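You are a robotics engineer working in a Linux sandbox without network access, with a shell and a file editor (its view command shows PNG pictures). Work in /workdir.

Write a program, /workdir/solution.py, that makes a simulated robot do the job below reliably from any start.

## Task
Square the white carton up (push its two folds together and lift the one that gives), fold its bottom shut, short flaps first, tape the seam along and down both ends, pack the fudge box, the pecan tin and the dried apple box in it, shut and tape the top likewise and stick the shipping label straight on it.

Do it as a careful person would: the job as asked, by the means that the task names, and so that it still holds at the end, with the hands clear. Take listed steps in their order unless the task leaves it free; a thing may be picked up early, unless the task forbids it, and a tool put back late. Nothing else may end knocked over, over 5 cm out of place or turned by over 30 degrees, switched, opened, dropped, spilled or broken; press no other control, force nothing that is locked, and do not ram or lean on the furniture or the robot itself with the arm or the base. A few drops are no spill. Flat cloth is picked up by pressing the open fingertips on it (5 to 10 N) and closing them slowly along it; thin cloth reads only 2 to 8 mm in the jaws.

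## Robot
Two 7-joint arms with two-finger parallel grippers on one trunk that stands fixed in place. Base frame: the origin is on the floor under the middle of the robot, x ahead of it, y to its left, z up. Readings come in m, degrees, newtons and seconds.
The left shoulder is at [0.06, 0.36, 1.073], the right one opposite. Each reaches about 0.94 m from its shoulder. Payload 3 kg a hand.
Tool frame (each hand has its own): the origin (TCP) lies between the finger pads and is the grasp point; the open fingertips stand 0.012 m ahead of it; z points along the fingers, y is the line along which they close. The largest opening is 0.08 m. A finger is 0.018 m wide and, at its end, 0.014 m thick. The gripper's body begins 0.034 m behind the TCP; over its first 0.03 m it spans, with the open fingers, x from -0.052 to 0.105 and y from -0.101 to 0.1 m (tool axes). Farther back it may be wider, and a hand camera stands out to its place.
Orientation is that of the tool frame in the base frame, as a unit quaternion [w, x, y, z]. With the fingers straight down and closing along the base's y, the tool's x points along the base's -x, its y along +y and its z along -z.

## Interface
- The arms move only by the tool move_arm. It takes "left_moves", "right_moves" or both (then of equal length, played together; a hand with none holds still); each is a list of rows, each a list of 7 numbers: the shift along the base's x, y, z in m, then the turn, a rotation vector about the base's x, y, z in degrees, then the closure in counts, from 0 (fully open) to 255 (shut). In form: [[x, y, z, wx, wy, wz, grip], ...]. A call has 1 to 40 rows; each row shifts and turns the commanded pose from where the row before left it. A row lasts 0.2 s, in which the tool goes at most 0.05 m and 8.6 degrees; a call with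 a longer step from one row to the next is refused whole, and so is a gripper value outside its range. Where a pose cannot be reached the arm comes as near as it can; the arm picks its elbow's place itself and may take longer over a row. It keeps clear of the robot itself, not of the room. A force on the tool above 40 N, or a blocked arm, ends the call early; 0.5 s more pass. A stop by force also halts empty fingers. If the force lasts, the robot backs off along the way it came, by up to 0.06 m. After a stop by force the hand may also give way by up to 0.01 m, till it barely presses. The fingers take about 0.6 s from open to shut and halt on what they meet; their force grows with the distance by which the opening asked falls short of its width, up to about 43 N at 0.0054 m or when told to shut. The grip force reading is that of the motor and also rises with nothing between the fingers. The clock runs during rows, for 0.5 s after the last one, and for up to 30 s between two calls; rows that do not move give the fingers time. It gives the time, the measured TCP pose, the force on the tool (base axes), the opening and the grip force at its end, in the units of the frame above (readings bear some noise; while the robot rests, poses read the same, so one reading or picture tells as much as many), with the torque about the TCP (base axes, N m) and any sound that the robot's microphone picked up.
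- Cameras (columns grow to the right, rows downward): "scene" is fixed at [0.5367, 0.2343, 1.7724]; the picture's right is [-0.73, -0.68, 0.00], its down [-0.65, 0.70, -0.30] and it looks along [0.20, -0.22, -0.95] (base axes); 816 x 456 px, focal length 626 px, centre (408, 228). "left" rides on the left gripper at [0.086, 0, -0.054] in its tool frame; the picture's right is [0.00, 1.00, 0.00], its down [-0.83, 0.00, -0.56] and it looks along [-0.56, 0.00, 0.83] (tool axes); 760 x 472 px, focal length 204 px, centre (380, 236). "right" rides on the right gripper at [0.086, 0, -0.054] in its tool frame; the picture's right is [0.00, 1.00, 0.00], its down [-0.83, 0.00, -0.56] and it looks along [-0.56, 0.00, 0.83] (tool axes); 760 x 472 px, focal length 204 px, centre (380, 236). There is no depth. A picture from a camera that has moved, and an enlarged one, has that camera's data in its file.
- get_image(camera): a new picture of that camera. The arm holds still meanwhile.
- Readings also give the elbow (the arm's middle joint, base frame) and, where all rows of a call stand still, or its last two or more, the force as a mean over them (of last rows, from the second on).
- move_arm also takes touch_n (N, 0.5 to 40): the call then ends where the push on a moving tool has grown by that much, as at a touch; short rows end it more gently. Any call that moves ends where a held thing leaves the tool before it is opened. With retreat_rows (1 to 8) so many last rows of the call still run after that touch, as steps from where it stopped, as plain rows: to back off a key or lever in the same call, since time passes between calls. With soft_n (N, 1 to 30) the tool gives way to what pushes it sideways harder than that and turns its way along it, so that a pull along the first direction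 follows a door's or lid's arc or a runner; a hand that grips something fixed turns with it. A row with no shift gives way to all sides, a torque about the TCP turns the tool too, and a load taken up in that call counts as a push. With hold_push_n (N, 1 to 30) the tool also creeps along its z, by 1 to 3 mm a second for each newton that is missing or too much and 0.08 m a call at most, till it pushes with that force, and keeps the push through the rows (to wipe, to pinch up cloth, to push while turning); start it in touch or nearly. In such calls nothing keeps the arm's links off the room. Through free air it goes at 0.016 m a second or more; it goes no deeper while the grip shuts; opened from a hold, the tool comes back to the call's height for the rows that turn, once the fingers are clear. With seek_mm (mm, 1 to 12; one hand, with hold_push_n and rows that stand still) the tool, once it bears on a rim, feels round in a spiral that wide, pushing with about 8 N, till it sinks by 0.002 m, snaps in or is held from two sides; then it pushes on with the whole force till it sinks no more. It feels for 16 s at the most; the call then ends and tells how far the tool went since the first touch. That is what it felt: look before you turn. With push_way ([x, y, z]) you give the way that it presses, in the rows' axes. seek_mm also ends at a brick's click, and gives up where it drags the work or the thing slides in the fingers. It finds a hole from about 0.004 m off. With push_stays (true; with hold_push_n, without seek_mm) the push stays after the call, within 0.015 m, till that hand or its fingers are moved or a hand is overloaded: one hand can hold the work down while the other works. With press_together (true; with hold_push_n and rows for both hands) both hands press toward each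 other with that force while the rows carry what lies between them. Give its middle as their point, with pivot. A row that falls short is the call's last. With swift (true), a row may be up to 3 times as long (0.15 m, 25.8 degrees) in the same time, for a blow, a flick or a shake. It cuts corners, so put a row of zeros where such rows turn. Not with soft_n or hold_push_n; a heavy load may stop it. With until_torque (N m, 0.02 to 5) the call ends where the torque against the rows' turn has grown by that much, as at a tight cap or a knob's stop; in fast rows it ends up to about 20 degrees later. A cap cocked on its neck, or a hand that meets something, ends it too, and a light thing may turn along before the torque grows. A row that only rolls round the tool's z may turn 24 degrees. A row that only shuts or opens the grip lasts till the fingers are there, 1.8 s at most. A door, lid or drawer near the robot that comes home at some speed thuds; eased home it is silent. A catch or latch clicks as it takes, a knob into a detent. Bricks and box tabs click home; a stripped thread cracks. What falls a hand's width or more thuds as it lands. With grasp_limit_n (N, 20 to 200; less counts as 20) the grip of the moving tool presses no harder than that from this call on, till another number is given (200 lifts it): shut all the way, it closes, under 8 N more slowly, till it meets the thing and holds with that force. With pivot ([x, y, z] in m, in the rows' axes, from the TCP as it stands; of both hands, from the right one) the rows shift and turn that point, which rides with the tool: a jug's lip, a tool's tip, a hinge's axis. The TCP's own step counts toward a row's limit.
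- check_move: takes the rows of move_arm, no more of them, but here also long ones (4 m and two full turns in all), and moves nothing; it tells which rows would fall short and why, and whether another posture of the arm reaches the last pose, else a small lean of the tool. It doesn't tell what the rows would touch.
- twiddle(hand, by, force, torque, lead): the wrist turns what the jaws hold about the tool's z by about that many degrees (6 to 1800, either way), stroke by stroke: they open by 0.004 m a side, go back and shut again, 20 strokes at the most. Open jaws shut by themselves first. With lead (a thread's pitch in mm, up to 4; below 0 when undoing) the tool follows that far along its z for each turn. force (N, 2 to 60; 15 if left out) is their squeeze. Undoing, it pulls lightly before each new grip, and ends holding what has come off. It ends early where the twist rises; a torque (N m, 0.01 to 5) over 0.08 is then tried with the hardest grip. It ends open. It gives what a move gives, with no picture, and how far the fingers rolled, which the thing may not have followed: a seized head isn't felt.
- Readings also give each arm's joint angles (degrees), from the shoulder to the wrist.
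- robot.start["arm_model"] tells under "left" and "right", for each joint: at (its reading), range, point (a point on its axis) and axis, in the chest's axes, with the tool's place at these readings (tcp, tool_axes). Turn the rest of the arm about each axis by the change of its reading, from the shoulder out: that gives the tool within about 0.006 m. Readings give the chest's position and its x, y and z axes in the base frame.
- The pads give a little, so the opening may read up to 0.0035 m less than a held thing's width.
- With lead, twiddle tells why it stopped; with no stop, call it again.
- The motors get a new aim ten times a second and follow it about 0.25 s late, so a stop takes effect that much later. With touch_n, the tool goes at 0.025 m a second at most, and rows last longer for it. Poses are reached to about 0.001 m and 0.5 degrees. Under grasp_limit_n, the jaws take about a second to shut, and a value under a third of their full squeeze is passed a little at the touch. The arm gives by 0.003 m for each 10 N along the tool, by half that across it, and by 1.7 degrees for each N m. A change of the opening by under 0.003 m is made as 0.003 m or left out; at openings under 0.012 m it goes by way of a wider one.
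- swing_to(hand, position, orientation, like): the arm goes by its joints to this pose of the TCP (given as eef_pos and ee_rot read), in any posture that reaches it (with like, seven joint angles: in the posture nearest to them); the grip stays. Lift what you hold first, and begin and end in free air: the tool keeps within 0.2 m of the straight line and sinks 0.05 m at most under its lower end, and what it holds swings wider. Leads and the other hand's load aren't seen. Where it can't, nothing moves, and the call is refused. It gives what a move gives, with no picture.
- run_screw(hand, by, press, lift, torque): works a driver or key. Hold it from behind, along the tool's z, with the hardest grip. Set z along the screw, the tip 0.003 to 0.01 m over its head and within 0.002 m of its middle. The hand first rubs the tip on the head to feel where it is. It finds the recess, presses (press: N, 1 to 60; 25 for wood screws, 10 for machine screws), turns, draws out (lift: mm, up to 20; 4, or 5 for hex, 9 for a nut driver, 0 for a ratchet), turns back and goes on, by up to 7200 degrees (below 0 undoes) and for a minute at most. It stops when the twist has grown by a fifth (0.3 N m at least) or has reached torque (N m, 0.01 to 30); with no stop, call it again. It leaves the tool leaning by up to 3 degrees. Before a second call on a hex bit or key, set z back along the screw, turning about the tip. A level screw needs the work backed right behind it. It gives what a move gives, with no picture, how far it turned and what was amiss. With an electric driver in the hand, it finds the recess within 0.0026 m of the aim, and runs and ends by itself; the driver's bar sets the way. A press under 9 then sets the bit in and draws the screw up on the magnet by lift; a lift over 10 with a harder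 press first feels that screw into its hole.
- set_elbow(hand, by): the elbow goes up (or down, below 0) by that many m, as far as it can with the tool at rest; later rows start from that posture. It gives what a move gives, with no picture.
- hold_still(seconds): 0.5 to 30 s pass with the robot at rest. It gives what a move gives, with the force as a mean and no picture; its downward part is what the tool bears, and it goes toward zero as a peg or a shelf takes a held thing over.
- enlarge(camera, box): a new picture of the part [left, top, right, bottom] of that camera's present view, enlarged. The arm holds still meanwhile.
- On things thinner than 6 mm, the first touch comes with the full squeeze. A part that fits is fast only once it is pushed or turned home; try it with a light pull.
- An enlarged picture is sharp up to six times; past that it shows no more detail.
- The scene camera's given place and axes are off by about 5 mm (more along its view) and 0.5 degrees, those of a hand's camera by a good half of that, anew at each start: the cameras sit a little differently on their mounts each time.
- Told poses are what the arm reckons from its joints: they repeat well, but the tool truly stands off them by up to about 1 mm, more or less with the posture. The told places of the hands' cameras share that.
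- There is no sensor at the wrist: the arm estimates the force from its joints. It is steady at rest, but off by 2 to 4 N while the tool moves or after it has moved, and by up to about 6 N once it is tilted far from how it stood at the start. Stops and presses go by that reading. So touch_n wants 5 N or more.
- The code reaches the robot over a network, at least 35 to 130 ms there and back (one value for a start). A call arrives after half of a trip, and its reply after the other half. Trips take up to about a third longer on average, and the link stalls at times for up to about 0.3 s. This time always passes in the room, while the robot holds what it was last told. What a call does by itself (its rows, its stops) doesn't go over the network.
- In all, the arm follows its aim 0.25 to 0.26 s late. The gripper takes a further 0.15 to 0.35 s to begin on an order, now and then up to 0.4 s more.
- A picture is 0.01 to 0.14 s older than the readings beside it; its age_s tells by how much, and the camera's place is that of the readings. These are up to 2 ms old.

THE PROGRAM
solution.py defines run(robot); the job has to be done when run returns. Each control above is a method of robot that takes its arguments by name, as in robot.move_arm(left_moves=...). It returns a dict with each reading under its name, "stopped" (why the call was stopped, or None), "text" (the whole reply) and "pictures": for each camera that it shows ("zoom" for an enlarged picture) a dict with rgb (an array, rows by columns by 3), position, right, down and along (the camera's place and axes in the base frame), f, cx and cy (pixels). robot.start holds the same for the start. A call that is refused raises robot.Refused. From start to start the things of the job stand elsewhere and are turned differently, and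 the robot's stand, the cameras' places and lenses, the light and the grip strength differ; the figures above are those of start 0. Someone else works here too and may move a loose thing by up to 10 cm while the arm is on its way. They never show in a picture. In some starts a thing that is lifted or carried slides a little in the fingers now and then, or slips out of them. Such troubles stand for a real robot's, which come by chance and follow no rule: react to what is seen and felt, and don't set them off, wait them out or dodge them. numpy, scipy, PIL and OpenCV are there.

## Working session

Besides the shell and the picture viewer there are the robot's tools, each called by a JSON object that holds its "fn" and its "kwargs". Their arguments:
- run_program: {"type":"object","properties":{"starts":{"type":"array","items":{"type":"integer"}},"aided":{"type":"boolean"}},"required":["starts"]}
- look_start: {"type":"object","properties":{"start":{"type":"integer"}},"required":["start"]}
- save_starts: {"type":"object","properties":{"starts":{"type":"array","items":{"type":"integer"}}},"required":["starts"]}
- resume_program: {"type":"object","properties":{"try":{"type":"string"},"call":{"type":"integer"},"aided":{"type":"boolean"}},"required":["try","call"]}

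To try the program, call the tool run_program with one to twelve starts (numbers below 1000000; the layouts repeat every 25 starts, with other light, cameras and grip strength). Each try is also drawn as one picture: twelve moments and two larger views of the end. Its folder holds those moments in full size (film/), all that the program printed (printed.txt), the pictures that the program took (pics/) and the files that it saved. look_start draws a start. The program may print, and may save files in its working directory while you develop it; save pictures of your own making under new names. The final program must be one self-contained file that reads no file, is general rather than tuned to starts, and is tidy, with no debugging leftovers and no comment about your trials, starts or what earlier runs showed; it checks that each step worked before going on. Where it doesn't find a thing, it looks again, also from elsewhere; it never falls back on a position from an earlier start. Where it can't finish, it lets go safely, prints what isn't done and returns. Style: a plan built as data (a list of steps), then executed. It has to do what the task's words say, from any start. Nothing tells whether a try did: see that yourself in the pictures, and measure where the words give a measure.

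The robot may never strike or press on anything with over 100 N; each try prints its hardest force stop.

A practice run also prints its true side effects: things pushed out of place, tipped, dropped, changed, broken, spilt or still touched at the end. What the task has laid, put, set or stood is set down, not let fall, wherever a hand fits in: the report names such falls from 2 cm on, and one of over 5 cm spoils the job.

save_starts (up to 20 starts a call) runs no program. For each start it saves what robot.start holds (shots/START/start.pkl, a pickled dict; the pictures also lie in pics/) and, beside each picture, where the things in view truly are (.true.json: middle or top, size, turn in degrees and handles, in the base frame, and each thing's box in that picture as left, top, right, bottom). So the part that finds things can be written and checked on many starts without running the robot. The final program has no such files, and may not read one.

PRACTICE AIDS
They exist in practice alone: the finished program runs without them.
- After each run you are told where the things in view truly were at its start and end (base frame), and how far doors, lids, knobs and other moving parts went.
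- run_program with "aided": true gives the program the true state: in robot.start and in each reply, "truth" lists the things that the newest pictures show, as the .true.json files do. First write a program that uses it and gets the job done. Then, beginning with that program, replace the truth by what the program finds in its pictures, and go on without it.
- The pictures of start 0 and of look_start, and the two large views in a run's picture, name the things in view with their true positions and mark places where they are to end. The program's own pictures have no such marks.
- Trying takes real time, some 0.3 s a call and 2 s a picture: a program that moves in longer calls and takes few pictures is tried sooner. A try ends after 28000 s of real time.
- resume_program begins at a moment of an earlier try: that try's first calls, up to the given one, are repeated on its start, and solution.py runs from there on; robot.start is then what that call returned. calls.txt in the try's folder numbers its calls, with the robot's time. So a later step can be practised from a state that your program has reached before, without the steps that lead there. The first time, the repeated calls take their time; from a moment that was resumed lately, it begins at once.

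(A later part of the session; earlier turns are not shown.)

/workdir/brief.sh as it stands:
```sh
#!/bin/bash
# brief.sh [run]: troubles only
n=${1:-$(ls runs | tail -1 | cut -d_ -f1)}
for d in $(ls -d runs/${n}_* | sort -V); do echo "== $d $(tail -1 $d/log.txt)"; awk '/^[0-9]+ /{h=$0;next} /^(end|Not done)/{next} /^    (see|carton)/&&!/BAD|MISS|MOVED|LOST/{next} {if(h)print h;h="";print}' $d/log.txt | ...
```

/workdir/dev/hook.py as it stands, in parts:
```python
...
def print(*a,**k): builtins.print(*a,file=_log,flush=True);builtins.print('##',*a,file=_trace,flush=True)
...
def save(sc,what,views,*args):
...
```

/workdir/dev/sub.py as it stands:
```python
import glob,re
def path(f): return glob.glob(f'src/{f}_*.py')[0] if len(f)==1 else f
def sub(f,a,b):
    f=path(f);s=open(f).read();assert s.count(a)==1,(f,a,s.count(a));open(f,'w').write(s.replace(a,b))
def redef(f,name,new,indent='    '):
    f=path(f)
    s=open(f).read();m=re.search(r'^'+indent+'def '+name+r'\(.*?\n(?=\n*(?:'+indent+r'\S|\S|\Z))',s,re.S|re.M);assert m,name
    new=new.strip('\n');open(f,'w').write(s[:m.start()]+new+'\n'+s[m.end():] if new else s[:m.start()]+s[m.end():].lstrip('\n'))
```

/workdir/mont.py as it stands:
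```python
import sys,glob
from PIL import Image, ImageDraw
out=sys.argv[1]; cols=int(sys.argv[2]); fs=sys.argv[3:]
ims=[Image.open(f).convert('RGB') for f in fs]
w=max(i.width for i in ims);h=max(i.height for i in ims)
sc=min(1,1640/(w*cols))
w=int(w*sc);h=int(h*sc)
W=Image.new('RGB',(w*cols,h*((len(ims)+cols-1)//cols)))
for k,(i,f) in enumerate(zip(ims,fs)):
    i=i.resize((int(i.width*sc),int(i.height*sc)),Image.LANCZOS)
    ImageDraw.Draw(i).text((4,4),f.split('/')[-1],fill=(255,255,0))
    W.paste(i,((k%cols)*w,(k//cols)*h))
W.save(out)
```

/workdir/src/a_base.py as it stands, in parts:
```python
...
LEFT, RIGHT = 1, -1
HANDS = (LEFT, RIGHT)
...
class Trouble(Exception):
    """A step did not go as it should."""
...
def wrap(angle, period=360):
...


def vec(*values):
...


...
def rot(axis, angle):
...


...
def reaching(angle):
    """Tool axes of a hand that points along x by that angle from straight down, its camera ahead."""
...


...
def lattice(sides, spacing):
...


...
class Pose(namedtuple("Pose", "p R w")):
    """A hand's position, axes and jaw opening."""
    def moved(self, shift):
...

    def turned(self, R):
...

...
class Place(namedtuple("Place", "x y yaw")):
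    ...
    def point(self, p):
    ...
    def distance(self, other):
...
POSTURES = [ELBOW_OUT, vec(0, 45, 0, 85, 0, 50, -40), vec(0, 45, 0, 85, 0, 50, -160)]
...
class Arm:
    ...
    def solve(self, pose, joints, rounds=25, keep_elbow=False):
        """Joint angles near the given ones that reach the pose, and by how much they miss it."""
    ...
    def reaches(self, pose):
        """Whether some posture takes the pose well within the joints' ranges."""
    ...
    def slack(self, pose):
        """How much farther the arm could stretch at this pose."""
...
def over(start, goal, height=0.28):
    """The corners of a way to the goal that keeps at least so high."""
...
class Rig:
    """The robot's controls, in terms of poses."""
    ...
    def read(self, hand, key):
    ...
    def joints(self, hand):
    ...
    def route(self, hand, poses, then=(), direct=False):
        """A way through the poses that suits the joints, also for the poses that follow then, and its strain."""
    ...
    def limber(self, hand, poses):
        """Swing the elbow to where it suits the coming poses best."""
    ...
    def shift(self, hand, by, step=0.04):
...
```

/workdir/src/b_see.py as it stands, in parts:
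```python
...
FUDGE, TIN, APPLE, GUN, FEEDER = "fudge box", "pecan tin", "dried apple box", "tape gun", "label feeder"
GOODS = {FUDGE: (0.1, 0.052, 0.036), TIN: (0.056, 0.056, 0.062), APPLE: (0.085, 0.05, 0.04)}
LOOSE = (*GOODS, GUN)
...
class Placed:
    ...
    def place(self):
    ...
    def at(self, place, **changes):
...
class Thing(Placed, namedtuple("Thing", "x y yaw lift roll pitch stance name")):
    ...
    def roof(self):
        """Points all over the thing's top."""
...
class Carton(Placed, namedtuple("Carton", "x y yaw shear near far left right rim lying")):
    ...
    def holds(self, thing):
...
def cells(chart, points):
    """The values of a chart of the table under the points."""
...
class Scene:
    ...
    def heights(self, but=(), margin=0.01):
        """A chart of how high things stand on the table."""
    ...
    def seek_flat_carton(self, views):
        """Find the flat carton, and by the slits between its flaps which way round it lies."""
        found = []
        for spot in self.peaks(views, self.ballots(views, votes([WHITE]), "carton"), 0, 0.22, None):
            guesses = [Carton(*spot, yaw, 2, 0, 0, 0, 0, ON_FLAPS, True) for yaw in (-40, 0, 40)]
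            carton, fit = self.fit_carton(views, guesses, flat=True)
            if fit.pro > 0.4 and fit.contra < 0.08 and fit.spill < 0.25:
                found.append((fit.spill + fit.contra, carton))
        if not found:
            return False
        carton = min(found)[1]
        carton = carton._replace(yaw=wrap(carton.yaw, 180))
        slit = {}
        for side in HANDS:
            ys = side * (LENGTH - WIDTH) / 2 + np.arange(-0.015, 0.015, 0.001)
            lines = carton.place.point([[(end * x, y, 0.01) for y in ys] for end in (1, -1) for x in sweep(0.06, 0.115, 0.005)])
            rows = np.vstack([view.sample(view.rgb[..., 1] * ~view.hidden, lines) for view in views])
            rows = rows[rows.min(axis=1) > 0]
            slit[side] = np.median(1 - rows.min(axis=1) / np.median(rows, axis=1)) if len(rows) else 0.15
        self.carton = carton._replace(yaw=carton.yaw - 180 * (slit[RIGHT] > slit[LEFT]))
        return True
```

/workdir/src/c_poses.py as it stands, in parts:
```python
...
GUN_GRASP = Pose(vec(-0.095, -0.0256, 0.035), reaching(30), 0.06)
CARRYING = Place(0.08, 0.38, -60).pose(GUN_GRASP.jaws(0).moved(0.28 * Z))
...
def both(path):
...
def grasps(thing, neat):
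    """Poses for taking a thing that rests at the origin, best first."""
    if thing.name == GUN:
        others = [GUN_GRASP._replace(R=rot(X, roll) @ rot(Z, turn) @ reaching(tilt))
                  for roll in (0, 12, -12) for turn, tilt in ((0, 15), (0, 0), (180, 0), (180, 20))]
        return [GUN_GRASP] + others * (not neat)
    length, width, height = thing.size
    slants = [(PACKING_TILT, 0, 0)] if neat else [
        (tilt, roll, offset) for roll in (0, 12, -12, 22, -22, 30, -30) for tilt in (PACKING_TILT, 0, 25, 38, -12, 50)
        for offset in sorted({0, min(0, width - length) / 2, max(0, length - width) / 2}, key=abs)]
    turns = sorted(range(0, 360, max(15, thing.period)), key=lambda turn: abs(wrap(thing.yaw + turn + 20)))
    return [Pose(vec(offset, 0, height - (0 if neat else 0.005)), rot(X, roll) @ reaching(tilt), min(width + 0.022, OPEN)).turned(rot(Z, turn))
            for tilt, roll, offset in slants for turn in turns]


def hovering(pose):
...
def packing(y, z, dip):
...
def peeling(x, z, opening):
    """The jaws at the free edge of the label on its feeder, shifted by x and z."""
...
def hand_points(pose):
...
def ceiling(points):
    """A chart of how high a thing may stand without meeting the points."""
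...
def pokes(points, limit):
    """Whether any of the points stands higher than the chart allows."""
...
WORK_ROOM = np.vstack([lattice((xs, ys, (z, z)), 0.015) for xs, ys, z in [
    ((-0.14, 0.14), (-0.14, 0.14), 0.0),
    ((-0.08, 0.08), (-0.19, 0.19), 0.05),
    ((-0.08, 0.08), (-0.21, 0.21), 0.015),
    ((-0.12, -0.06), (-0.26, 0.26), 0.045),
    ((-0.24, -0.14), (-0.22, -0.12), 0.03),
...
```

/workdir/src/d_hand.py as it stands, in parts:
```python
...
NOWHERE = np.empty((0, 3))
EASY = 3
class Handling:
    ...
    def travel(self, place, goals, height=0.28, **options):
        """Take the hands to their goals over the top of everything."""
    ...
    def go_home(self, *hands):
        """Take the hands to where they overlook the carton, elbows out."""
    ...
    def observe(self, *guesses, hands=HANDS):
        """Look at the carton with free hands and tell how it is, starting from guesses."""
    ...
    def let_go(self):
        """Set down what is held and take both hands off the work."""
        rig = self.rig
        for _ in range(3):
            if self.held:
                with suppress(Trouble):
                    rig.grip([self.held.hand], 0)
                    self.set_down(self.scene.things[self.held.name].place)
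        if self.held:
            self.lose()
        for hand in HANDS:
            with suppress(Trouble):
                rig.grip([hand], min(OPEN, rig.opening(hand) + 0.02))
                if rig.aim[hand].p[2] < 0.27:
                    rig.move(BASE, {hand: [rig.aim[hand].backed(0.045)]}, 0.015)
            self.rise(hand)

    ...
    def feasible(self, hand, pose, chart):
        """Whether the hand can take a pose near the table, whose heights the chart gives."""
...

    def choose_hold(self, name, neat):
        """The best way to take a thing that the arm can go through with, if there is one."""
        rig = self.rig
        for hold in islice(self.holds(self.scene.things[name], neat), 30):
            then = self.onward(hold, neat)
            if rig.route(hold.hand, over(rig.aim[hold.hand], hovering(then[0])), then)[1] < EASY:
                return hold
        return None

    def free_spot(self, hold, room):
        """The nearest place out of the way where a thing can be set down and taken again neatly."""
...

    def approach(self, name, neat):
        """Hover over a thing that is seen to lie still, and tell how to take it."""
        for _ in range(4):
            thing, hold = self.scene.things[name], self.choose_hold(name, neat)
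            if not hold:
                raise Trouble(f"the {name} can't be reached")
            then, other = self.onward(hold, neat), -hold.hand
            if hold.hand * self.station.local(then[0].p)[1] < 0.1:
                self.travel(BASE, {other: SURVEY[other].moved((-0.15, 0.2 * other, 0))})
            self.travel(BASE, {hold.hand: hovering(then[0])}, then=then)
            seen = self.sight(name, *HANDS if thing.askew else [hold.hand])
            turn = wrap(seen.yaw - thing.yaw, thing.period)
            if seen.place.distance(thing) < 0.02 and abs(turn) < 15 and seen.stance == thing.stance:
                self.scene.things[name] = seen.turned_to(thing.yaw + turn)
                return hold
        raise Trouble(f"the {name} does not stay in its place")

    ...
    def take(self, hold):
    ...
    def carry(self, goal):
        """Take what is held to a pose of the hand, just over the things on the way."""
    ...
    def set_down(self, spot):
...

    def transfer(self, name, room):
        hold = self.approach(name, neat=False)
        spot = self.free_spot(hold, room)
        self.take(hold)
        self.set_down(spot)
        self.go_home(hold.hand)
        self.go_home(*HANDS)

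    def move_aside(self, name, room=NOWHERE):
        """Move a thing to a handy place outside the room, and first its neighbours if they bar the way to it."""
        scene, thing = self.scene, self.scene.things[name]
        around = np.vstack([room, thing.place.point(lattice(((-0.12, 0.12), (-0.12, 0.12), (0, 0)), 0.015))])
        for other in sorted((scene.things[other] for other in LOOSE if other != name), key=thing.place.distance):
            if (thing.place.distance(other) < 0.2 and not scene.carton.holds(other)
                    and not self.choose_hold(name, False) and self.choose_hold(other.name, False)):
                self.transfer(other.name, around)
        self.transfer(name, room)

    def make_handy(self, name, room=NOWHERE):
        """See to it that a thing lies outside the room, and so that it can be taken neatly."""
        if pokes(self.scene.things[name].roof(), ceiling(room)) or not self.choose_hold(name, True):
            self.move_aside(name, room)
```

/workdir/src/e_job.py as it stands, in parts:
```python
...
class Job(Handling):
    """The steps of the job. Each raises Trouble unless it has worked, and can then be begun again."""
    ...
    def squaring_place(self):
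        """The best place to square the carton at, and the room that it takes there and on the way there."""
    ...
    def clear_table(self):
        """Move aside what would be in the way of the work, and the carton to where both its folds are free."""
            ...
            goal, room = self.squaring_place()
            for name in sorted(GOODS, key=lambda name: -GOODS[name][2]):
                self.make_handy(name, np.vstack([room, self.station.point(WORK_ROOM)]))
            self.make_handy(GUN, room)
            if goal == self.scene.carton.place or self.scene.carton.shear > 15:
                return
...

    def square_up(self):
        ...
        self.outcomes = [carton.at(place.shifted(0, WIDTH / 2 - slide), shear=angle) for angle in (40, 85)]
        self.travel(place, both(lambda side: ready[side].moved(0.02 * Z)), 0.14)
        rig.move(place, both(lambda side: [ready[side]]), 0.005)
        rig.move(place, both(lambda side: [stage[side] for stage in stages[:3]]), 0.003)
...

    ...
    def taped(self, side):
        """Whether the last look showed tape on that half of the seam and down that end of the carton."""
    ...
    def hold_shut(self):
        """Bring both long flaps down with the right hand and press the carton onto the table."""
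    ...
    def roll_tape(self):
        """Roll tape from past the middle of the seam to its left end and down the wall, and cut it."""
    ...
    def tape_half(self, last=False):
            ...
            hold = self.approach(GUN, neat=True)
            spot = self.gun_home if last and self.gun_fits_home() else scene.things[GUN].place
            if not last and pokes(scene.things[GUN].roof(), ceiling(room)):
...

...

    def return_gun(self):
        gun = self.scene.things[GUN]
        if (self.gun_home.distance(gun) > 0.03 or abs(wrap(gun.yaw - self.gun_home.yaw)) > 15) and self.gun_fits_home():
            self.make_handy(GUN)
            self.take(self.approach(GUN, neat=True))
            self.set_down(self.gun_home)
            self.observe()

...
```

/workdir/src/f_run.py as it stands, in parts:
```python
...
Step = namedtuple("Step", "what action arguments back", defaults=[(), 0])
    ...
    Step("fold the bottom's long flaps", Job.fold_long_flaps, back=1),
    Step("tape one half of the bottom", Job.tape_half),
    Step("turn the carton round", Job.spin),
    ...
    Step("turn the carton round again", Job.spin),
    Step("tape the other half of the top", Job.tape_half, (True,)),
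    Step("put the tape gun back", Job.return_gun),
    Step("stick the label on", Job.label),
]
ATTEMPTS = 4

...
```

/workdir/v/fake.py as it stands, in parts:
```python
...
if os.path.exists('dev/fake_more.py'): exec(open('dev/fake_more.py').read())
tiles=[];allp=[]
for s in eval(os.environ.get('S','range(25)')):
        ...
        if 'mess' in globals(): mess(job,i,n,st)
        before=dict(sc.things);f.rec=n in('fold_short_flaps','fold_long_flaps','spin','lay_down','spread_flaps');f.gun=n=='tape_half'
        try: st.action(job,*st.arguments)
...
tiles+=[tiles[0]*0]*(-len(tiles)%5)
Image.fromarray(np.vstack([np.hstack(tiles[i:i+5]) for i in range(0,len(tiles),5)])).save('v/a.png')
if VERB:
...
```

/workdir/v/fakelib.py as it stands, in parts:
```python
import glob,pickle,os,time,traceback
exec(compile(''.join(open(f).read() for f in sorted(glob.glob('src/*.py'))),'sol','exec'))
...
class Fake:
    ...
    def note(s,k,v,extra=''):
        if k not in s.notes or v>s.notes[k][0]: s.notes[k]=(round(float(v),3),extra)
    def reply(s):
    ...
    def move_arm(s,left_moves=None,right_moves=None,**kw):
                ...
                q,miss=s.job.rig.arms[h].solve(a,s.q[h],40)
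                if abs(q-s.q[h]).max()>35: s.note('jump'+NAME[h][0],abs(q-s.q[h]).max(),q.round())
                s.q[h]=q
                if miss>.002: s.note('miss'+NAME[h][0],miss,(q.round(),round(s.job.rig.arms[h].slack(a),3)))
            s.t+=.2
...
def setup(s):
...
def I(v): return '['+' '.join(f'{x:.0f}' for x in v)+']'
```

```bash
cd /workdir && cat > v/t1.py <<'E'
exec(open('dev/sub.py').read())
sub('c','''        others = [GUN_GRASP._replace(R=rot(X, roll) @ rot(Z, turn) @ reaching(tilt))
                  for roll in (0, 12, -12) for turn, tilt in ((0, 15), (0, 0), (180, 0), (180, 20))]
        return [GUN_GRASP] + others * (not neat)
''','''        return [GUN_GRASP] if neat else [GUN_GRASP._replace(R=rot(X, roll) @ rot(Z, turn) @ reaching(tilt)).moved(offset * X)
                                         for roll in (0, 12, -12) for offset in (0.015, -0.02)
                                         for turn, tilt in ((180, -8), (180, 20), (0, 30), (0, 5))]
''')
redef('d','onward','''
    def onward(self, hold, neat, spot):
        """The poses that follow the hover over a thing, which is to be used or set down at the spot."""
        pose = self.scene.things[hold.name].pose(hold.grasp)
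        if neat:
            return [pose, *over(pose, self.station.pose(CARRYING if hold.name == GUN else packing(0, 0.07, 0)), 0.1 if hold.name == GUN else 0.22)]
        return [pose, *over(pose, spot.pose(hold.grasp), 0.14)] if spot else [pose]
''')
redef('d','choose_hold','''
    def choose_hold(self, name, neat=False, spot=None):
        """The best way to take a thing that the arm can go through with, if there is one."""
        rig, chart = self.rig, self.scene.heights(but=[name], margin=0)
        for hold in islice(self.holds(self.scene.things[name], neat), 30):
            then = self.onward(hold, neat, spot)
            if ((not spot or self.feasible(hold.hand, then[-1], chart))
                    and rig.route(hold.hand, over(rig.aim[hold.hand], hovering(then[0])), then)[1] < EASY):
                return hold
        return None
''')
sub('d','def approach(self, name, neat):','def approach(self, name, neat=False, spot=None):')
sub('d','self.choose_hold(name, neat)\n','self.choose_hold(name, neat, spot)\n')
sub('d','self.onward(hold, neat), -hold.hand','self.onward(hold, neat, spot), -hold.hand')
redef('d','transfer','''
    def transfer(self, name, room=NOWHERE, spot=None):
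        """Move a thing to the spot, or else to a handy place outside the room."""
        hold = self.approach(name, spot=spot)
        spot = spot or self.free_spot(hold, room)
        self.take(hold)
        self.set_down(spot)
        self.go_home(hold.hand)
        self.go_home(*HANDS)
''')
redef('d','move_aside','')
redef('d','make_handy','''
    def make_handy(self, name, room=NOWHERE):
        """See to it that a thing lies outside the room and can be taken neatly; neighbours that bar the way go first."""
        scene, thing = self.scene, self.scene.things[name]
        if not pokes(thing.roof(), ceiling(room)) and self.choose_hold(name, neat=True):
            return
        around = np.vstack([room, thing.place.point(lattice(((-0.12, 0.12), (-0.12, 0.12), (0, 0)), 0.015))])
        for other in sorted((scene.things[other] for other in LOOSE if other != name), key=thing.place.distance):
            if (thing.place.distance(other) < 0.2 and not scene.carton.holds(other)
                    and not self.choose_hold(name) and self.choose_hold(other.name)):
                self.transfer(other.name, around)
        self.transfer(name, room)
''')
sub('e','''            for name in sorted(GOODS, key=lambda name: -GOODS[name][2]):
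                self.make_handy(name, np.vstack([room, self.station.point(WORK_ROOM)]))
            self.make_handy(GUN, room)
''','''            for name in (TIN, APPLE, FUDGE, GUN):
                self.make_handy(name, np.vstack([room, self.station.point(WORK_ROOM)]))
''')
sub('e','''        for _ in range(3):
            goal, room = self.squaring_place()''','''        self.go_home(*HANDS)
        for _ in range(3):
            goal, room = self.squaring_place()''')
redef('e','tape_half','''
    def tape_half(self):
        """Hold the flaps shut, tape the left half of the seam and the left end, and put the gun down."""
        self.make_handy(GUN, self.station.point(WORK_ROOM))
        if self.taped(LEFT):
            return
        self.hold_shut()
        self.take(self.approach(GUN, neat=True))
        self.carry(self.station.pose(CARRYING))
        self.roll_tape()
        self.rig.shift(RIGHT, 0.07 * Z, 0.01)
        self.go_home(RIGHT)
        self.set_down(self.scene.things[GUN].place)
        self.observe()
        if not self.taped(LEFT):
            raise Trouble("the tape has not stuck")
''')
redef('e','gun_fits_home','')
redef('e','return_gun','''
    def return_gun(self):
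        gun, home = self.scene.things[GUN], self.gun_home
        vacant = not cells(self.scene.heights(but=[GUN, "clutter"], margin=0), gun.at(home).roof()).any()
        if vacant and (home.distance(gun) > 0.03 or abs(wrap(gun.yaw - home.yaw)) > 15) and self.choose_hold(GUN, spot=home):
            self.transfer(GUN, spot=home)
''')
sub('f','Job.tape_half, (True,))','Job.tape_half)')
sub('f','''    Step("put the tape gun back", Job.return_gun),
    Step("stick the label on", Job.label),
''','''    Step("stick the label on", Job.label),
    Step("put the tape gun back", Job.return_gun),
''')
sub('e','''        self.travel(place, both(lambda side: ready[side].moved(0.02 * Z)), 0.14)
''','''        for side in HANDS:
            rig.limber(side, over(rig.aim[side], place.pose(ready[side]), 0.14) + [place.pose(stage[side]) for stage in stages])
        self.travel(place, both(lambda side: ready[side].moved(0.02 * Z)), 0.14)
''')
s=open('v/fake.py').read();open('v/fake.py','w').write("exec(open('v/fakelib.py').read())\ncv2.setNumThreads(1)\n"+s[s.index('tiles=[];allp=[]'):].replace("save('v/a.png')","save(os.environ.get('O','v/a.png'))"))
open('fake.sh','w').write('''#!/bin/bash
export OMP_NUM_THREADS=1 OPENBLAS_NUM_THREADS=1
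L=${1:-range(25)}
S="list($L)[::2]" timeout 570 python3 -u - < v/fake.py > v/o1.txt 2>&1 &
O=v/b.png S="list($L)[1::2]" timeout 570 python3 -u - < v/fake.py > v/o2.txt 2>&1; wait; cat v/o1.txt v/o2.txt | grep -v "return_gun \\['tape '\\] $" | cut -c1-200
''')
E
python3 - < v/t1.py; chmod +x fake.sh; ./fake.sh
```

```text
0 station [0.675 0.125 0.   ] D 0.783
   1 clear_table ['fudge', 'tape '] 
   time 739 calls 296 pics 62 12
2 station [0.6  0.17 0.  ] D 0.757
   1 clear_table EXC Trouble("the dried apple box can't be reached")
4 station [0.67 0.13 0.  ] D 0.782
   1 clear_table ['tape '] 
   2 square_up  {'missl': (0.007, (([-57.,  97.,  71., 127.,   0., -31.,  81.]), 0.257))}
6 station [ 0.655  0.205 -5.   ] D 0.821
   1 clear_table ['pecan', 'dried', 'tape '] {'missl': (0.373, (([ -46.,   97.,  142.,  102., -116.,  152., -207.]), 0.133)), 'jumpl': (52.457, ([ -81.,   45.,   71.,  114.,  -79.,   44., -207.]))}
   13 pack  {'missr': (0.023, (([  59.,   58.,  -28.,   39.,    2.,   92., -136.]), -0.025))}
   14 pack  {'missr': (0.237, (([ 16.,  79., -30.,   8.,  91., 104., 101.]), 0.295))}
   20 tape_half  {'missl': (0.043, (([-162.,  -56.,   99.,   77.,   80.,  104.,   58.]), 0.062))}
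8 station [0.67 0.13 0.  ] D 0.782
   1 clear_table ['pecan', 'tape '] 
10 station [0.675 0.065 0.   ] D 0.748
   1 clear_table ['fudge', 'tape '] 
   2 square_up  {'missl': (0.038, (([-53.,  97.,  70., 129.,  -3., -31.,  85.]), 0.273))}
12 station [ 0.68  0.12 -5.  ] D 0.784
   1 clear_table ['tape '] 
   12 spread_long_flaps  {'missl': (0.022, (([ -5.,  93.,   2.,   8.,  68., 104.,  93.]), 0.034))}
14 station [0.635 0.075 0.   ] D 0.721
   1 clear_table ['fudge', 'tape '] 
   2 square_up  {'missl': (0.032, (([-54.,  97.,  70., 128.,  -2., -31.,  84.]), 0.269))}
16 station [0.65  0.165 0.   ] D 0.79
   1 clear_table ['fudge', 'pecan', 'dried', 'tape '] 
   20 tape_half  {'missl': (0.005, (([-162.,  -97.,   97.,   78.,  126.,   84.,   82.]), 0.076))}
18 station [ 0.655  0.175 10.   ] D 0.8
   1 clear_table ['fudge', 'pecan', 'tape '] 
   2 square_up  {'missl': (0.003, (([-84.,  97.,  68., 144.,   1., -31.,  73.]), 0.345))}
   5 fold_long_flaps  {'missr': (0.008, (([ 16.,  50.,   8.,  86.,  90.,  81., 117.]), 0.105))}
   17 fold_long_flaps  {'jumpr': (39.799, ([ 27.,  64., -12.,  69.,  90.,  97., 117.])), 'missr': (0.02, (([ 26.,  63., -10.,  72.,  90.,  96., 117.]), 0.049))}
   18 tape_half  {'missl': (0.042, (([-162.,  -97.,   95.,  100.,  126.,   96.,   70.]), 0.149))}
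   20 tape_half  {'missl': (0.042, (([-162.,  -97.,   95.,  100.,  126.,   96.,   70.]), 0.149))}
20 station [ 0.615  0.335 -5.   ] D 0.889
   1 clear_table ['fudge', 'pecan', 'tape '] 
   2 square_up  {'missr': (0.005, (([ 73.,  84., -69.,  48.,  90.,  68., 117.]), 0.013))}
   6 tape_half  {'missl': (0.006, (([-53.,  56.,  35.,  27.,   1., 105.,  84.]), -0.011))}
   8 tape_half  {'missl': (0.006, (([-54.,  57.,  38.,  27.,  -1., 105.,  85.]), -0.011))}
   11 spread_short_flaps  {'jumpr': (42.181, ([ 75.,  64., -56.,  60.,  68.,  68., 117.]))}
   14 pack EXC Trouble("the pecan tin can't be reached")
22 station [0.62  0.195 0.   ] D 0.788
   1 clear_table ['fudge', 'tape '] 
   20 tape_half  {'missl': (0.123, (([-162.,  -97.,   91.,   92.,  129.,   97.,   72.]), 0.1))}
24 station [0.66 0.14 0.  ] D 0.781
   1 clear_table ['fudge', 'tape '] 
1 station [0.68 0.12 0.  ] D 0.784
   18 tape_half  {'missl': (0.062, (([ 153.,  -29., -162.,   96.,   32.,   27.,  117.]), 0.098))}
   20 tape_half  {'missl': (0.062, (([ 153.,  -29., -162.,   96.,   32.,   27.,  117.]), 0.098))}
3 station [0.655 0.13  0.   ] D 0.771
   1 clear_table ['fudge', 'pecan', 'dried'] 
   2 square_up  {'missl': (0.047, (([-72.,  97.,  67., 140.,  -6., -31.,  83.]), 0.327))}
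   13 pack EXC Trouble("the fudge box can't be reached")
5 station [0.67  0.085 0.   ] D 0.755
   1 clear_table ['fudge', 'pecan', 'tape '] 
   21 label  {'missr': (0.007, (([ 43.,  53., -36., 120.,  -0., -31., -53.]), 0.226))}
7 station [0.645 0.185 5.   ] D 0.8
   1 clear_table ['fudge', 'pecan', 'tape '] 
   17 fold_long_flaps  {'missr': (0.005, (([ 25.,  59.,  -5.,  78.,  90.,  90., 117.]), 0.08))}
9 station [0.67 0.13 0.  ] D 0.782
   1 clear_table ['tape '] 
11 station [ 0.69  0.14 -5.  ] D 0.804
   1 clear_table EXC Trouble("the tape gun can't be reached")
13 station [0.68 0.18 0.  ] D 0.822
   1 clear_table ['fudge', 'pecan'] 
   2 square_up  {'jumpl': (43.868, ([-76.,  97.,  77., 131.,  31., -18.,  47.]))}
   13 pack  {'missr': (0.013, (([  53.,   60.,  -21.,   34.,   -5.,   91., -141.]), -0.017))}
   14 pack  {'missr': (0.019, (([  50.,   58.,  -10.,   37.,    1.,   76., -136.]), -0.02))}
   17 fold_long_flaps  {'missr': (0.009, (([ 21.,  59.,  -0.,  77.,  90.,  84., 117.]), 0.076))}
15 station [ 0.665  0.135 -5.   ] D 0.782
   1 clear_table ['fudge', 'pecan', 'tape '] 
   21 label  {'jumpr': (41.236, ([  27.,    9.,   -9.,  121.,  127.,    3., -207.]))}
17 station [0.595 0.22  0.   ] D 0.789
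   1 clear_table ['fudge', 'pecan'] 
19 station [0.67 0.13 0.  ] D 0.782
   1 clear_table ['fudge', 'pecan', 'dried', 'tape '] 
   2 square_up  {'missl': (0.05, (([-73.,  97.,  66., 142.,  -6., -31.,  82.]), 0.337))}
   8 tape_half  {'missl': (0.259, (([-162.,  -97.,   82.,   94.,  135.,  115.,   62.]), 0.079))}
   18 tape_half  {'missl': (0.259, (([-162.,  -97.,   82.,   94.,  135.,  115.,   62.]), 0.079))}
   20 tape_half  {'missl': (0.259, (([-162.,  -97.,   82.,   94.,  135.,  115.,   62.]), 0.079))}
21 station [0.655 0.13  0.   ] D 0.771
   1 clear_table ['fudge', 'pecan', 'tape '] 
   2 square_up  {'jumpl': (36.579, ([-73.,  97.,  77., 133.,  37., -18.,  41.]))}
   18 tape_half  {'missl': (0.118, (([-162.,  -97.,   90.,   87.,  128.,  101.,   68.]), 0.088))}
   20 tape_half  {'missl': (0.118, (([-162.,  -97.,   90.,   87.,  128.,  101.,   68.]), 0.088))}
23 station [  0.65    0.105 -10.   ] D 0.751
   1 clear_table ['pecan', 'tape '] 
```

```bash
cd /workdir && cat > v/t1.py <<'E'
exec(open('dev/sub.py').read())
f='v/fakelib.py'
sub(f,"        if k not in s.notes or v>s.notes[k][0]: s.notes[k]=(round(float(v),3),extra)",
"""        if k not in s.notes: s.notes[k]=[0,extra,'<'.join(f'{x.function}:{x.lineno-x.frame.f_code.co_firstlineno}' for x in inspect.stack(0) if hasattr(Job,x.function) and x.function!='travel')]
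        s.notes[k][0]=max(s.notes[k][0],round(float(v),3))""")
sub(f,"import glob,","import inspect,glob,")
sub(f,"abs(q-s.q[h]).max(),q.round())","abs(q-s.q[h]).max(),I(q))")
sub(f,"(q.round(),round(s.job.rig.arms[h].slack(a),3))","I(q)+f' {s.job.rig.arms[h].slack(a):.3f}'")
E
python3 - < v/t1.py; ./fake.sh '[2,3,4,6,12,13,18,19,20,1,11,5]' | cut -c1-260; python3 mont.py v/c.png 1 v/a.png v/b.png
```

```text
2 station [0.6  0.17 0.  ] D 0.757
   1 clear_table EXC Trouble("the dried apple box can't be reached")
4 station [0.67 0.13 0.  ] D 0.782
   1 clear_table ['tape '] 
   2 square_up  {'missl': [0.007, '[-57 97 71 127 0 -31 81] 0.257', 'square_up:21']}
12 station [ 0.68  0.12 -5.  ] D 0.784
   1 clear_table ['tape '] 
   12 spread_long_flaps  {'missl': [0.022, '[-7 94 25 8 45 103 103] 0.013', 'spread_long_flaps:13']}
18 station [ 0.655  0.175 10.   ] D 0.8
   1 clear_table ['fudge', 'pecan', 'tape '] 
   2 square_up  {'missl': [0.003, '[-84 97 68 144 1 -31 73] 0.345', 'square_up:21']}
   5 fold_long_flaps  {'missr': [0.008, '[16 50 8 86 90 81 117] 0.105', 'fold_long_flaps:17']}
   17 fold_long_flaps  {'jumpr': [39.799, '[27 64 -12 69 90 97 117]', 'fold_long_flaps:17'], 'missr': [0.02, '[27 64 -12 69 90 97 117] 0.055', 'fold_long_flaps:17']}
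   18 tape_half  {'missl': [0.042, '[-162 -97 92 100 129 100 72] 0.151', 'carry:8<set_down:5<tape_half:11']}
   20 tape_half  {'missl': [0.042, '[-162 -97 92 100 129 100 72] 0.151', 'carry:8<set_down:5<tape_half:11']}
20 station [ 0.615  0.335 -5.   ] D 0.889
   1 clear_table ['fudge', 'pecan', 'tape '] 
   2 square_up  {'missr': [0.005, '[73 85 -69 48 90 68 117] 0.015', 'square_up:16']}
   6 tape_half  {'missl': [0.006, '[-53 56 35 27 1 105 84] -0.011', 'set_down:4<tape_half:11']}
   8 tape_half  {'missl': [0.006, '[-54 57 38 27 -1 105 85] -0.011', 'set_down:4<tape_half:11']}
   11 spread_short_flaps  {'jumpr': [42.181, '[75 64 -56 60 68 68 117]', 'spread_short_flaps:4']}
   14 pack EXC Trouble("the pecan tin can't be reached")
11 station [ 0.69  0.14 -5.  ] D 0.804
   1 clear_table EXC Trouble("the tape gun can't be reached")
3 station [0.655 0.13  0.   ] D 0.771
   1 clear_table ['fudge', 'pecan', 'dried'] 
   2 square_up  {'missl': [0.047, '[-74 97 67 143 -1 -31 75] 0.341', 'square_up:21']}
   13 pack EXC Trouble("the fudge box can't be reached")
6 station [ 0.655  0.205 -5.   ] D 0.821
   1 clear_table ['pecan', 'dried', 'tape '] {'missl': [0.373, '[-69 82 72 111 -90 70 -207] 0.208', 'drag:8<clear_table:9'], 'jumpl': [52.457, '[-81 45 71 114 -79 44 -207]', 'rise:2<go_home:8<observe:
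   13 pack  {'missr': [0.023, '[44 67 10 26 -30 96 -121] -0.005', 'carry:8<pack:8']}
   14 pack  {'missr': [0.237, '[45 60 9 38 -18 75 -123] -0.021', 'carry:8<pack:8']}
   20 tape_half  {'missl': [0.043, '[-162 -63 90 80 92 109 51] 0.078', 'set_down:4<tape_half:11']}
13 station [0.68 0.18 0.  ] D 0.822
   1 clear_table ['fudge', 'pecan'] 
   2 square_up  {'jumpl': [43.868, '[-76 97 77 131 31 -18 47]', 'square_up:21']}
   13 pack  {'missr': [0.013, '[40 69 22 26 -42 94 -133] -0.005', 'carry:8<pack:8']}
   14 pack  {'missr': [0.019, '[42 63 10 32 -18 76 -131] -0.014', 'carry:8<pack:8']}
   17 fold_long_flaps  {'missr': [0.009, '[21 59 -0 77 90 84 117] 0.076', 'fold_long_flaps:17']}
19 station [0.67 0.13 0.  ] D 0.782
   1 clear_table ['fudge', 'pecan', 'dried', 'tape '] 
   2 square_up  {'missl': [0.05, '[-74 97 67 145 -1 -31 75] 0.351', 'square_up:21']}
   8 tape_half  {'missl': [0.259, '[-162 -94 86 93 120 108 61] 0.112', 'carry:8<set_down:5<tape_half:11']}
   18 tape_half  {'missl': [0.259, '[-162 -94 86 93 120 108 61] 0.112', 'carry:8<set_down:5<tape_half:11']}
   20 tape_half  {'missl': [0.259, '[-162 -94 86 93 120 108 61] 0.112', 'carry:8<set_down:5<tape_half:11']}
1 station [0.68 0.12 0.  ] D 0.784
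   18 tape_half  {'missl': [0.062, '[154 -47 -162 93 24 19 117] 0.114', 'carry:8<set_down:5<tape_half:11']}
   20 tape_half  {'missl': [0.062, '[154 -47 -162 93 24 19 117] 0.114', 'carry:8<set_down:5<tape_half:11']}
5 station [0.67  0.085 0.   ] D 0.755
   1 clear_table ['fudge', 'pecan', 'tape '] 
   21 label  {'missr': [0.007, '[43 48 -37 123 0 -31 -56] 0.239', 'label:4']}
```

View /workdir/v/c.png

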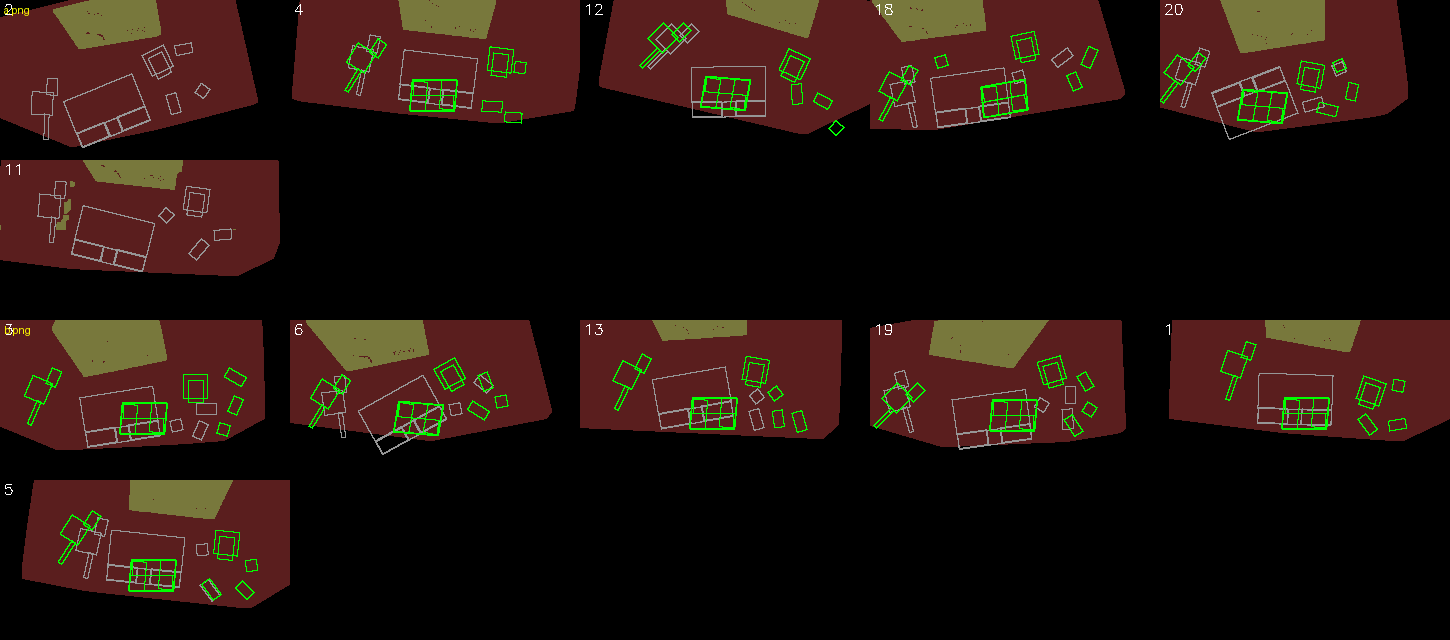

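```bash
cd /workdir && cat > v/t1.py <<'E'
exec(open('v/fakelib.py').read())
for s,name in ((2,APPLE),(3,FUDGE),(20,TIN)):
    job,f,sc=setup(s);rig=job.rig;job.now='clear_table'
    try: job.clear_table()
    except Trouble as e: print(e)
    t=sc.things[name];print(s,np.array(t[:3]),I(rig.joints(RIGHT)))
    for neat in (1,0):
      for h in islice(job.holds(t,neat),6):
        then=job.onward(h,neat,None);p=then[0]
        print(neat,h.hand,p.R[:,0],p.R[:,2],round(rig.arms[h.hand].slack(p),3),[round(rig.route(h.hand,over(rig.aim[h.hand],hovering(p)),x)[1],1) for x in((),then[:1],then)],[(I(q)) for q,m in(rig.arms[h.hand].solve(p,q0,50) for q0 in POSTURES) if m<.001])
E
python3 - < v/t1.py | sed 's/np.float64//g'; grep -h -A3 '^0 ' runs/054_start20/log.txt | head; grep -E 'carton' runs/054_start20/log.txt | tail -5
```

```text
the dried apple box can't be reached
2 [  0.901  -0.071 101.   ] [-29 1 45 134 81 61 51]
3 [   0.86   -0.33 -120.  ] [-38 11 49 126 71 60 54]
1 -1 [0.489 0.847 0.208] [ 0.104  0.18  -0.978] 0.02 [(2.2), (2.2), (263.8)] ['[3 69 -5 54 18 52 111]', '[10 71 -18 53 34 55 106]']
0 -1 [0.489 0.847 0.208] [ 0.104  0.18  -0.978] 0.019 [(2.2), (2.2), (2.2)] ['[3 70 -5 53 19 52 111]', '[10 71 -18 52 34 55 106]']
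0 -1 [0.489 0.847 0.208] [ 0.104  0.18  -0.978] 0.031 [(2.2), (2.2), (2.2)] ['[2 66 -4 60 19 49 108]', '[10 68 -19 59 35 53 102]']
0 -1 [0.489 0.847 0.208] [ 0.104  0.18  -0.978] 0.007 [(2.6), (2.6), (2.6)] ['[4 75 -5 43 18 56 114]', '[9 76 -18 42 32 59 110]']
0 -1 [-0.5   -0.866  0.   ] [ 0.  0. -1.] 0.012 [0, 0, 0] ['[-1 71 4 49 -4 60 -58]', '[9 72 -16 48 18 61 -65]']
0 -1 [0.453 0.785 0.423] [ 0.211  0.366 -0.906] 0.035 [(1.8), (1.8), (1.8)] ['[-2 66 2 62 29 43 98]', '[5 67 -10 61 43 47 93]']
0 -1 [0.453 0.785 0.423] [ 0.211  0.366 -0.906] 0.046 [(1.5), (1.5), (1.5)] ['[-4 63 3 67 30 42 96]', '[4 64 -10 66 45 46 90]']
20 [  0.82  -0.05 113.  ] [20 11 19 122 96 39 54]
1 -1 [ 0.907 -0.366  0.208] [ 0.193 -0.078 -0.978] 0.01 [0, 0, (162.0)] ['[16 72 16 46 -28 56 -123]', '[25 71 -4 47 -6 54 -130]']
1 -1 [ 0.971 -0.119  0.208] [ 0.206 -0.025 -0.978] 0.017 [0, 0, (452.3)] ['[13 70 20 51 -30 52 -138]', '[23 68 0 52 -8 49 -145]']
1 -1 [0.969 0.136 0.208] [ 0.206  0.029 -0.978] 0.02 [0, 0, (404.8)] ['[10 70 24 53 -32 50 -153]', '[20 67 4 54 -9 47 -161]']
1 -1 [0.9   0.382 0.208] [ 0.191  0.081 -0.978] 0.022 [0, 0, (279.1)] ['[7 71 28 54 -33 49 -169]', '[17 67 9 55 -10 46 -177]']
1 -1 [0.771 0.602 0.208] [ 0.164  0.128 -0.978] 0.02 [(0.1), (0.1), (260.0)] ['[5 72 32 53 -34 51 -185]', '[14 68 13 54 -11 47 -193]']
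0 -1 [ 0.907 -0.366  0.208] [ 0.193 -0.078 -0.978] 0.01 [0, 0, 0] ['[16 73 16 45 -28 56 -123]', '[25 72 -4 46 -6 54 -130]']
0 -1 [ 0.971 -0.119  0.208] [ 0.206 -0.025 -0.978] 0.016 [0, 0, 0] ['[13 71 20 50 -30 52 -138]', '[23 69 0 52 -8 49 -145]']
0 -1 [0.969 0.136 0.208] [ 0.206  0.029 -0.978] 0.02 [0, 0, 0] ['[10 71 24 53 -32 50 -153]', '[20 68 4 54 -9 47 -161]']
0 -1 [0.9   0.382 0.208] [ 0.191  0.081 -0.978] 0.021 [0, 0, 0] ['[7 71 28 54 -33 49 -169]', '[17 68 9 55 -11 46 -177]']
0 -1 [0.771 0.602 0.208] [ 0.164  0.128 -0.978] 0.02 [(0.1), (0.1), (0.1)] ['[5 73 32 53 -34 50 -185]', '[14 69 13 54 -12 47 -193]']
0 -1 [ 0.84  -0.34   0.423] [ 0.392 -0.158 -0.906] 0.034 [0, 0, 0] ['[19 66 8 60 -39 42 -110]', '[32 66 -13 62 -12 37 -121]']
0 find the things @0 0s
    carton 3 [   0.633    0.374 -159.   ] [2 0 0 0 0] lying err [-2 -3 0 0 0 0 0 0]  
    see 3 tape gun [5 2 -1] 
    see 3 fudge box [2 -3 1] 
    carton 41 [  0.496   0.465 -45.06 ] [1 0 -2 0 0] [0.47 0.   0.  ]
    carton 49 [  0.552   0.441 -20.268] [1 0 -2 -2 0] [0.71 0.01 0.  ]
2 square the carton up @50 108s
    carton 65 [  0.527   0.378 -21.184] [86 0 -1 52 -0] lying err [4 4 0 0 0 -1 -2 0] [0.5  0.01 0.01] 
Not done: stand it bottom up; fold the bottom's short flaps; fold the bottom's long flaps; tape one half of the bottom; turn the carton round; tape the other half of the bottom; lay the carton on its side; stand it on its bottom; spread the top flaps; pack the fudge box; pack the pecan tin; pack the dried apple box; fold the top's short flaps; fold the top's long flaps; tape one half of the top; turn the carton round again; tape the other half of the top; stick the label on.
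```

```bash
cd /workdir && cat > v/t1.py <<'E'
exec(open('v/fakelib.py').read())
for s in range(25):
    P=L[s][0];r=Rig(Fake(L[s][4]));print(s,[round(math.hypot(*(np.array(P[n][:2])-r.arms[RIGHT].shoulder[:2])),2) for n in(*GOODS,FEEDER)],end=' | ')
print(r.arms[RIGHT].shoulder)
job,f,sc=setup(2);t=sc.things[APPLE];chart=sc.heights(but=[APPLE],margin=.005);arm=job.rig.arms[RIGHT];print(np.array(sc.things[FEEDER][:3]),arm.shoulder)
for turn in(0,180):
  for roll in(0,12,22,30,40):
    o=[]
    for tilt in(-40,-25,-12,0,12,25,38,50,60):
        p=t.pose(Pose(vec(-.0175*(1 if turn==0 else -1),0,.035),rot(X,roll*(-1 if turn==0 else 1))@reaching(tilt),.072).turned(rot(Z,turn)));P=hand_points(p)
        o.append(f'{tilt}:{arm.slack(p)*1000:.0f}/{(P[:,2]-cells(chart,P)).min()*1000:.0f}/{int(arm.reaches(p))}')
    print(turn,roll,*o)
E
python3 - < v/t1.py | sed 's/np.float64//g'
```

```text
0 [0.57, 0.65, 0.64, 0.77] | 1 [0.59, 0.76, 0.56, 0.73] | 2 [0.66, 0.66, 0.89, 0.86] | 3 [0.67, 0.65, 0.57, 0.76] | 4 [0.59, 0.75, 0.51, 0.78] | 5 [0.56, 0.76, 0.54, 0.75] | 6 [0.69, 0.75, 0.8, 0.89] | 7 [0.7, 1.01, 0.66, 0.84] | 8 [0.74, 0.63, 0.61, 0.75] | 9 [0.55, 0.75, 0.64, 0.8] | 10 [0.58, 0.74, 0.54, 0.72] | 11 [0.67, 0.89, 0.72, 0.89] | 12 [0.63, 0.45, 0.58, 0.76] | 13 [0.67, 0.77, 0.63, 0.88] | 14 [0.65, 0.56, 0.5, 0.72] | 15 [0.62, 0.78, 0.55, 0.71] | 16 [0.67, 0.87, 0.7, 0.87] | 17 [0.62, 0.71, 0.61, 0.87] | 18 [0.84, 0.84, 0.7, 0.94] | 19 [0.63, 0.75, 0.74, 0.86] | 20 [0.72, 0.81, 0.68, 0.83] | 21 [0.64, 0.57, 0.72, 0.8] | 22 [0.63, 0.6, 0.75, 0.8] | 23 [0.47, 0.52, 0.6, 0.64] | 24 [0.65, 0.59, 0.71, 0.84] | [ 0.06  -0.36   0.333]
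[ 0.82   0.047 26.   ] [ 0.06  -0.36   0.333]
0 0 -40:-117/-72/0 -25:-102/-40/0 -12:-92/-12/0 0:-86/12/0 12:-82/22/0 25:-82/21/0 38:-86/20/0 50:-92/21/0 60:-99/14/0
0 12 -40:-86/-75/0 -25:-67/-44/0 -12:-54/-16/0 0:-48/8/0 12:-45/12/0 25:-48/11/0 38:-55/10/0 50:-67/11/0 60:-79/11/0
0 22 -40:-64/-76/0 -25:-42/-46/0 -12:-29/-20/0 0:-22/2/0 12:-20/4/0 25:-24/3/0 38:-34/3/0 50:-49/3/0 60:-65/-4/0
0 30 -40:-49/-76/0 -25:-25/-48/0 -12:-12/-24/0 0:-6/-3/0 12:-5/-1/0 25:-10/-2/0 38:-20/-3/0 50:-37/-10/0 60:-55/-17/0
0 40 -40:-34/-75/0 -25:-10/-50/0 -12:2/-29/0 0:6/-10/1 12:6/-7/1 25:3/-13/0 38:-7/-19/0 50:-25/-26/0 60:-45/-32/0
180 0 -40:-86/3/0 -25:-82/21/0 -12:-82/22/0 0:-86/24/0 12:-92/22/0 25:-102/21/0 38:-115/-7/0 50:-129/-26/0 60:-142/-44/0
180 12 -40:-57/0/0 -25:-48/11/0 -12:-45/12/0 0:-48/13/0 12:-54/12/0 25:-67/11/0 38:-84/-11/0 50:-103/-30/0 60:-121/-47/0
180 22 -40:-36/-1/0 -25:-24/3/0 -12:-20/4/0 0:-22/6/0 12:-29/4/0 25:-42/3/0 38:-61/-15/0 50:-84/-33/0 60:-106/-49/0
180 30 -40:-23/-4/0 -25:-10/-2/0 -12:-5/-1/0 0:-6/0/0 12:-12/-1/0 25:-25/-2/0 38:-46/-19/0 50:-70/-36/0 60:-95/-60/0
180 40 -40:-10/-20/0 -25:3/-13/0 -12:6/-7/1 0:6/-6/1 12:2/-7/0 25:-10/-13/0 38:-30/-25/0 50:-57/-53/0 60:-84/-79/0
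```

```bash
cd /workdir && cat > v/t1.py <<'E'
exec(open('v/fakelib.py').read())
job,f,sc=setup(2);t=sc.things[APPLE];chart=sc.heights(but=[APPLE],margin=.005);arm=job.rig.arms[RIGHT]
for skew in(-20,-30):
  for roll in(0,12,22,30):
    o=[]
    for tilt in(0,12,25,38,50,60):
        p=t.pose(Pose(vec(-.0175,0,.035),rot(Z,skew)@rot(X,-roll)@reaching(tilt),.08));P=hand_points(p)
        o.append(f'{tilt}:{arm.slack(p)*1000:.0f}/{(P[:,2]-cells(chart,P)).min()*1000:.0f}/{int(arm.reaches(p))}')
    print(skew,roll,*o)
for s in (6,11,13,18,2):
    job,f,sc=setup(s);t=sc.things[FEEDER];print(s,round(job.rig.arms[RIGHT].slack(t.pose(peeling(0,0,0))),3))
E
python3 - < v/t1.py | sed 's/np.float64//g'; ls shots/2/pics
```

```text
-20 0 0:-86/12/0 12:-69/22/0 25:-55/21/0 38:-46/20/0 50:-43/21/0 60:-43/14/0
-20 12 0:-52/8/0 12:-37/11/0 25:-26/10/0 38:-22/9/0 50:-23/10/0 60:-28/11/0
-20 22 0:-28/2/0 12:-15/3/0 25:-8/2/0 38:-6/1/0 50:-10/2/0 60:-17/-4/0
-20 30 0:-14/-3/0 12:-3/-3/0 25:2/-4/0 38:2/-5/0 50:-2/-10/0 60:-10/-17/0
-30 0 0:-86/12/0 12:-63/22/0 25:-44/21/0 38:-30/20/0 50:-23/21/0 60:-21/14/0
-30 12 0:-55/8/0 12:-35/11/0 25:-19/10/0 38:-10/9/0 50:-8/10/0 60:-9/11/0
-30 22 0:-34/2/0 12:-16/3/0 25:-4/2/0 38:2/1/0 50:2/2/0 60:-1/-4/0
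-30 30 0:-21/-3/0 12:-5/-3/0 25:5/-4/1 38:7/-5/1 50:7/-10/1 60:3/-17/0
6 0.076
11 0.065
13 0.068
18 0.027
2 0.102
000_left.json
000_left.png
000_left.true.json
000_right.json
000_right.png
000_right.true.json
000_scene.json
000_scene.png
000_scene.true.json
```

```bash
cd /workdir && python3 mont.py v/c.png 2 shots/2/pics/000_scene.png shots/20/pics/000_scene.png shots/7/pics/000_scene.png shots/18/pics/000_scene.png
```

```text
(no output)
```

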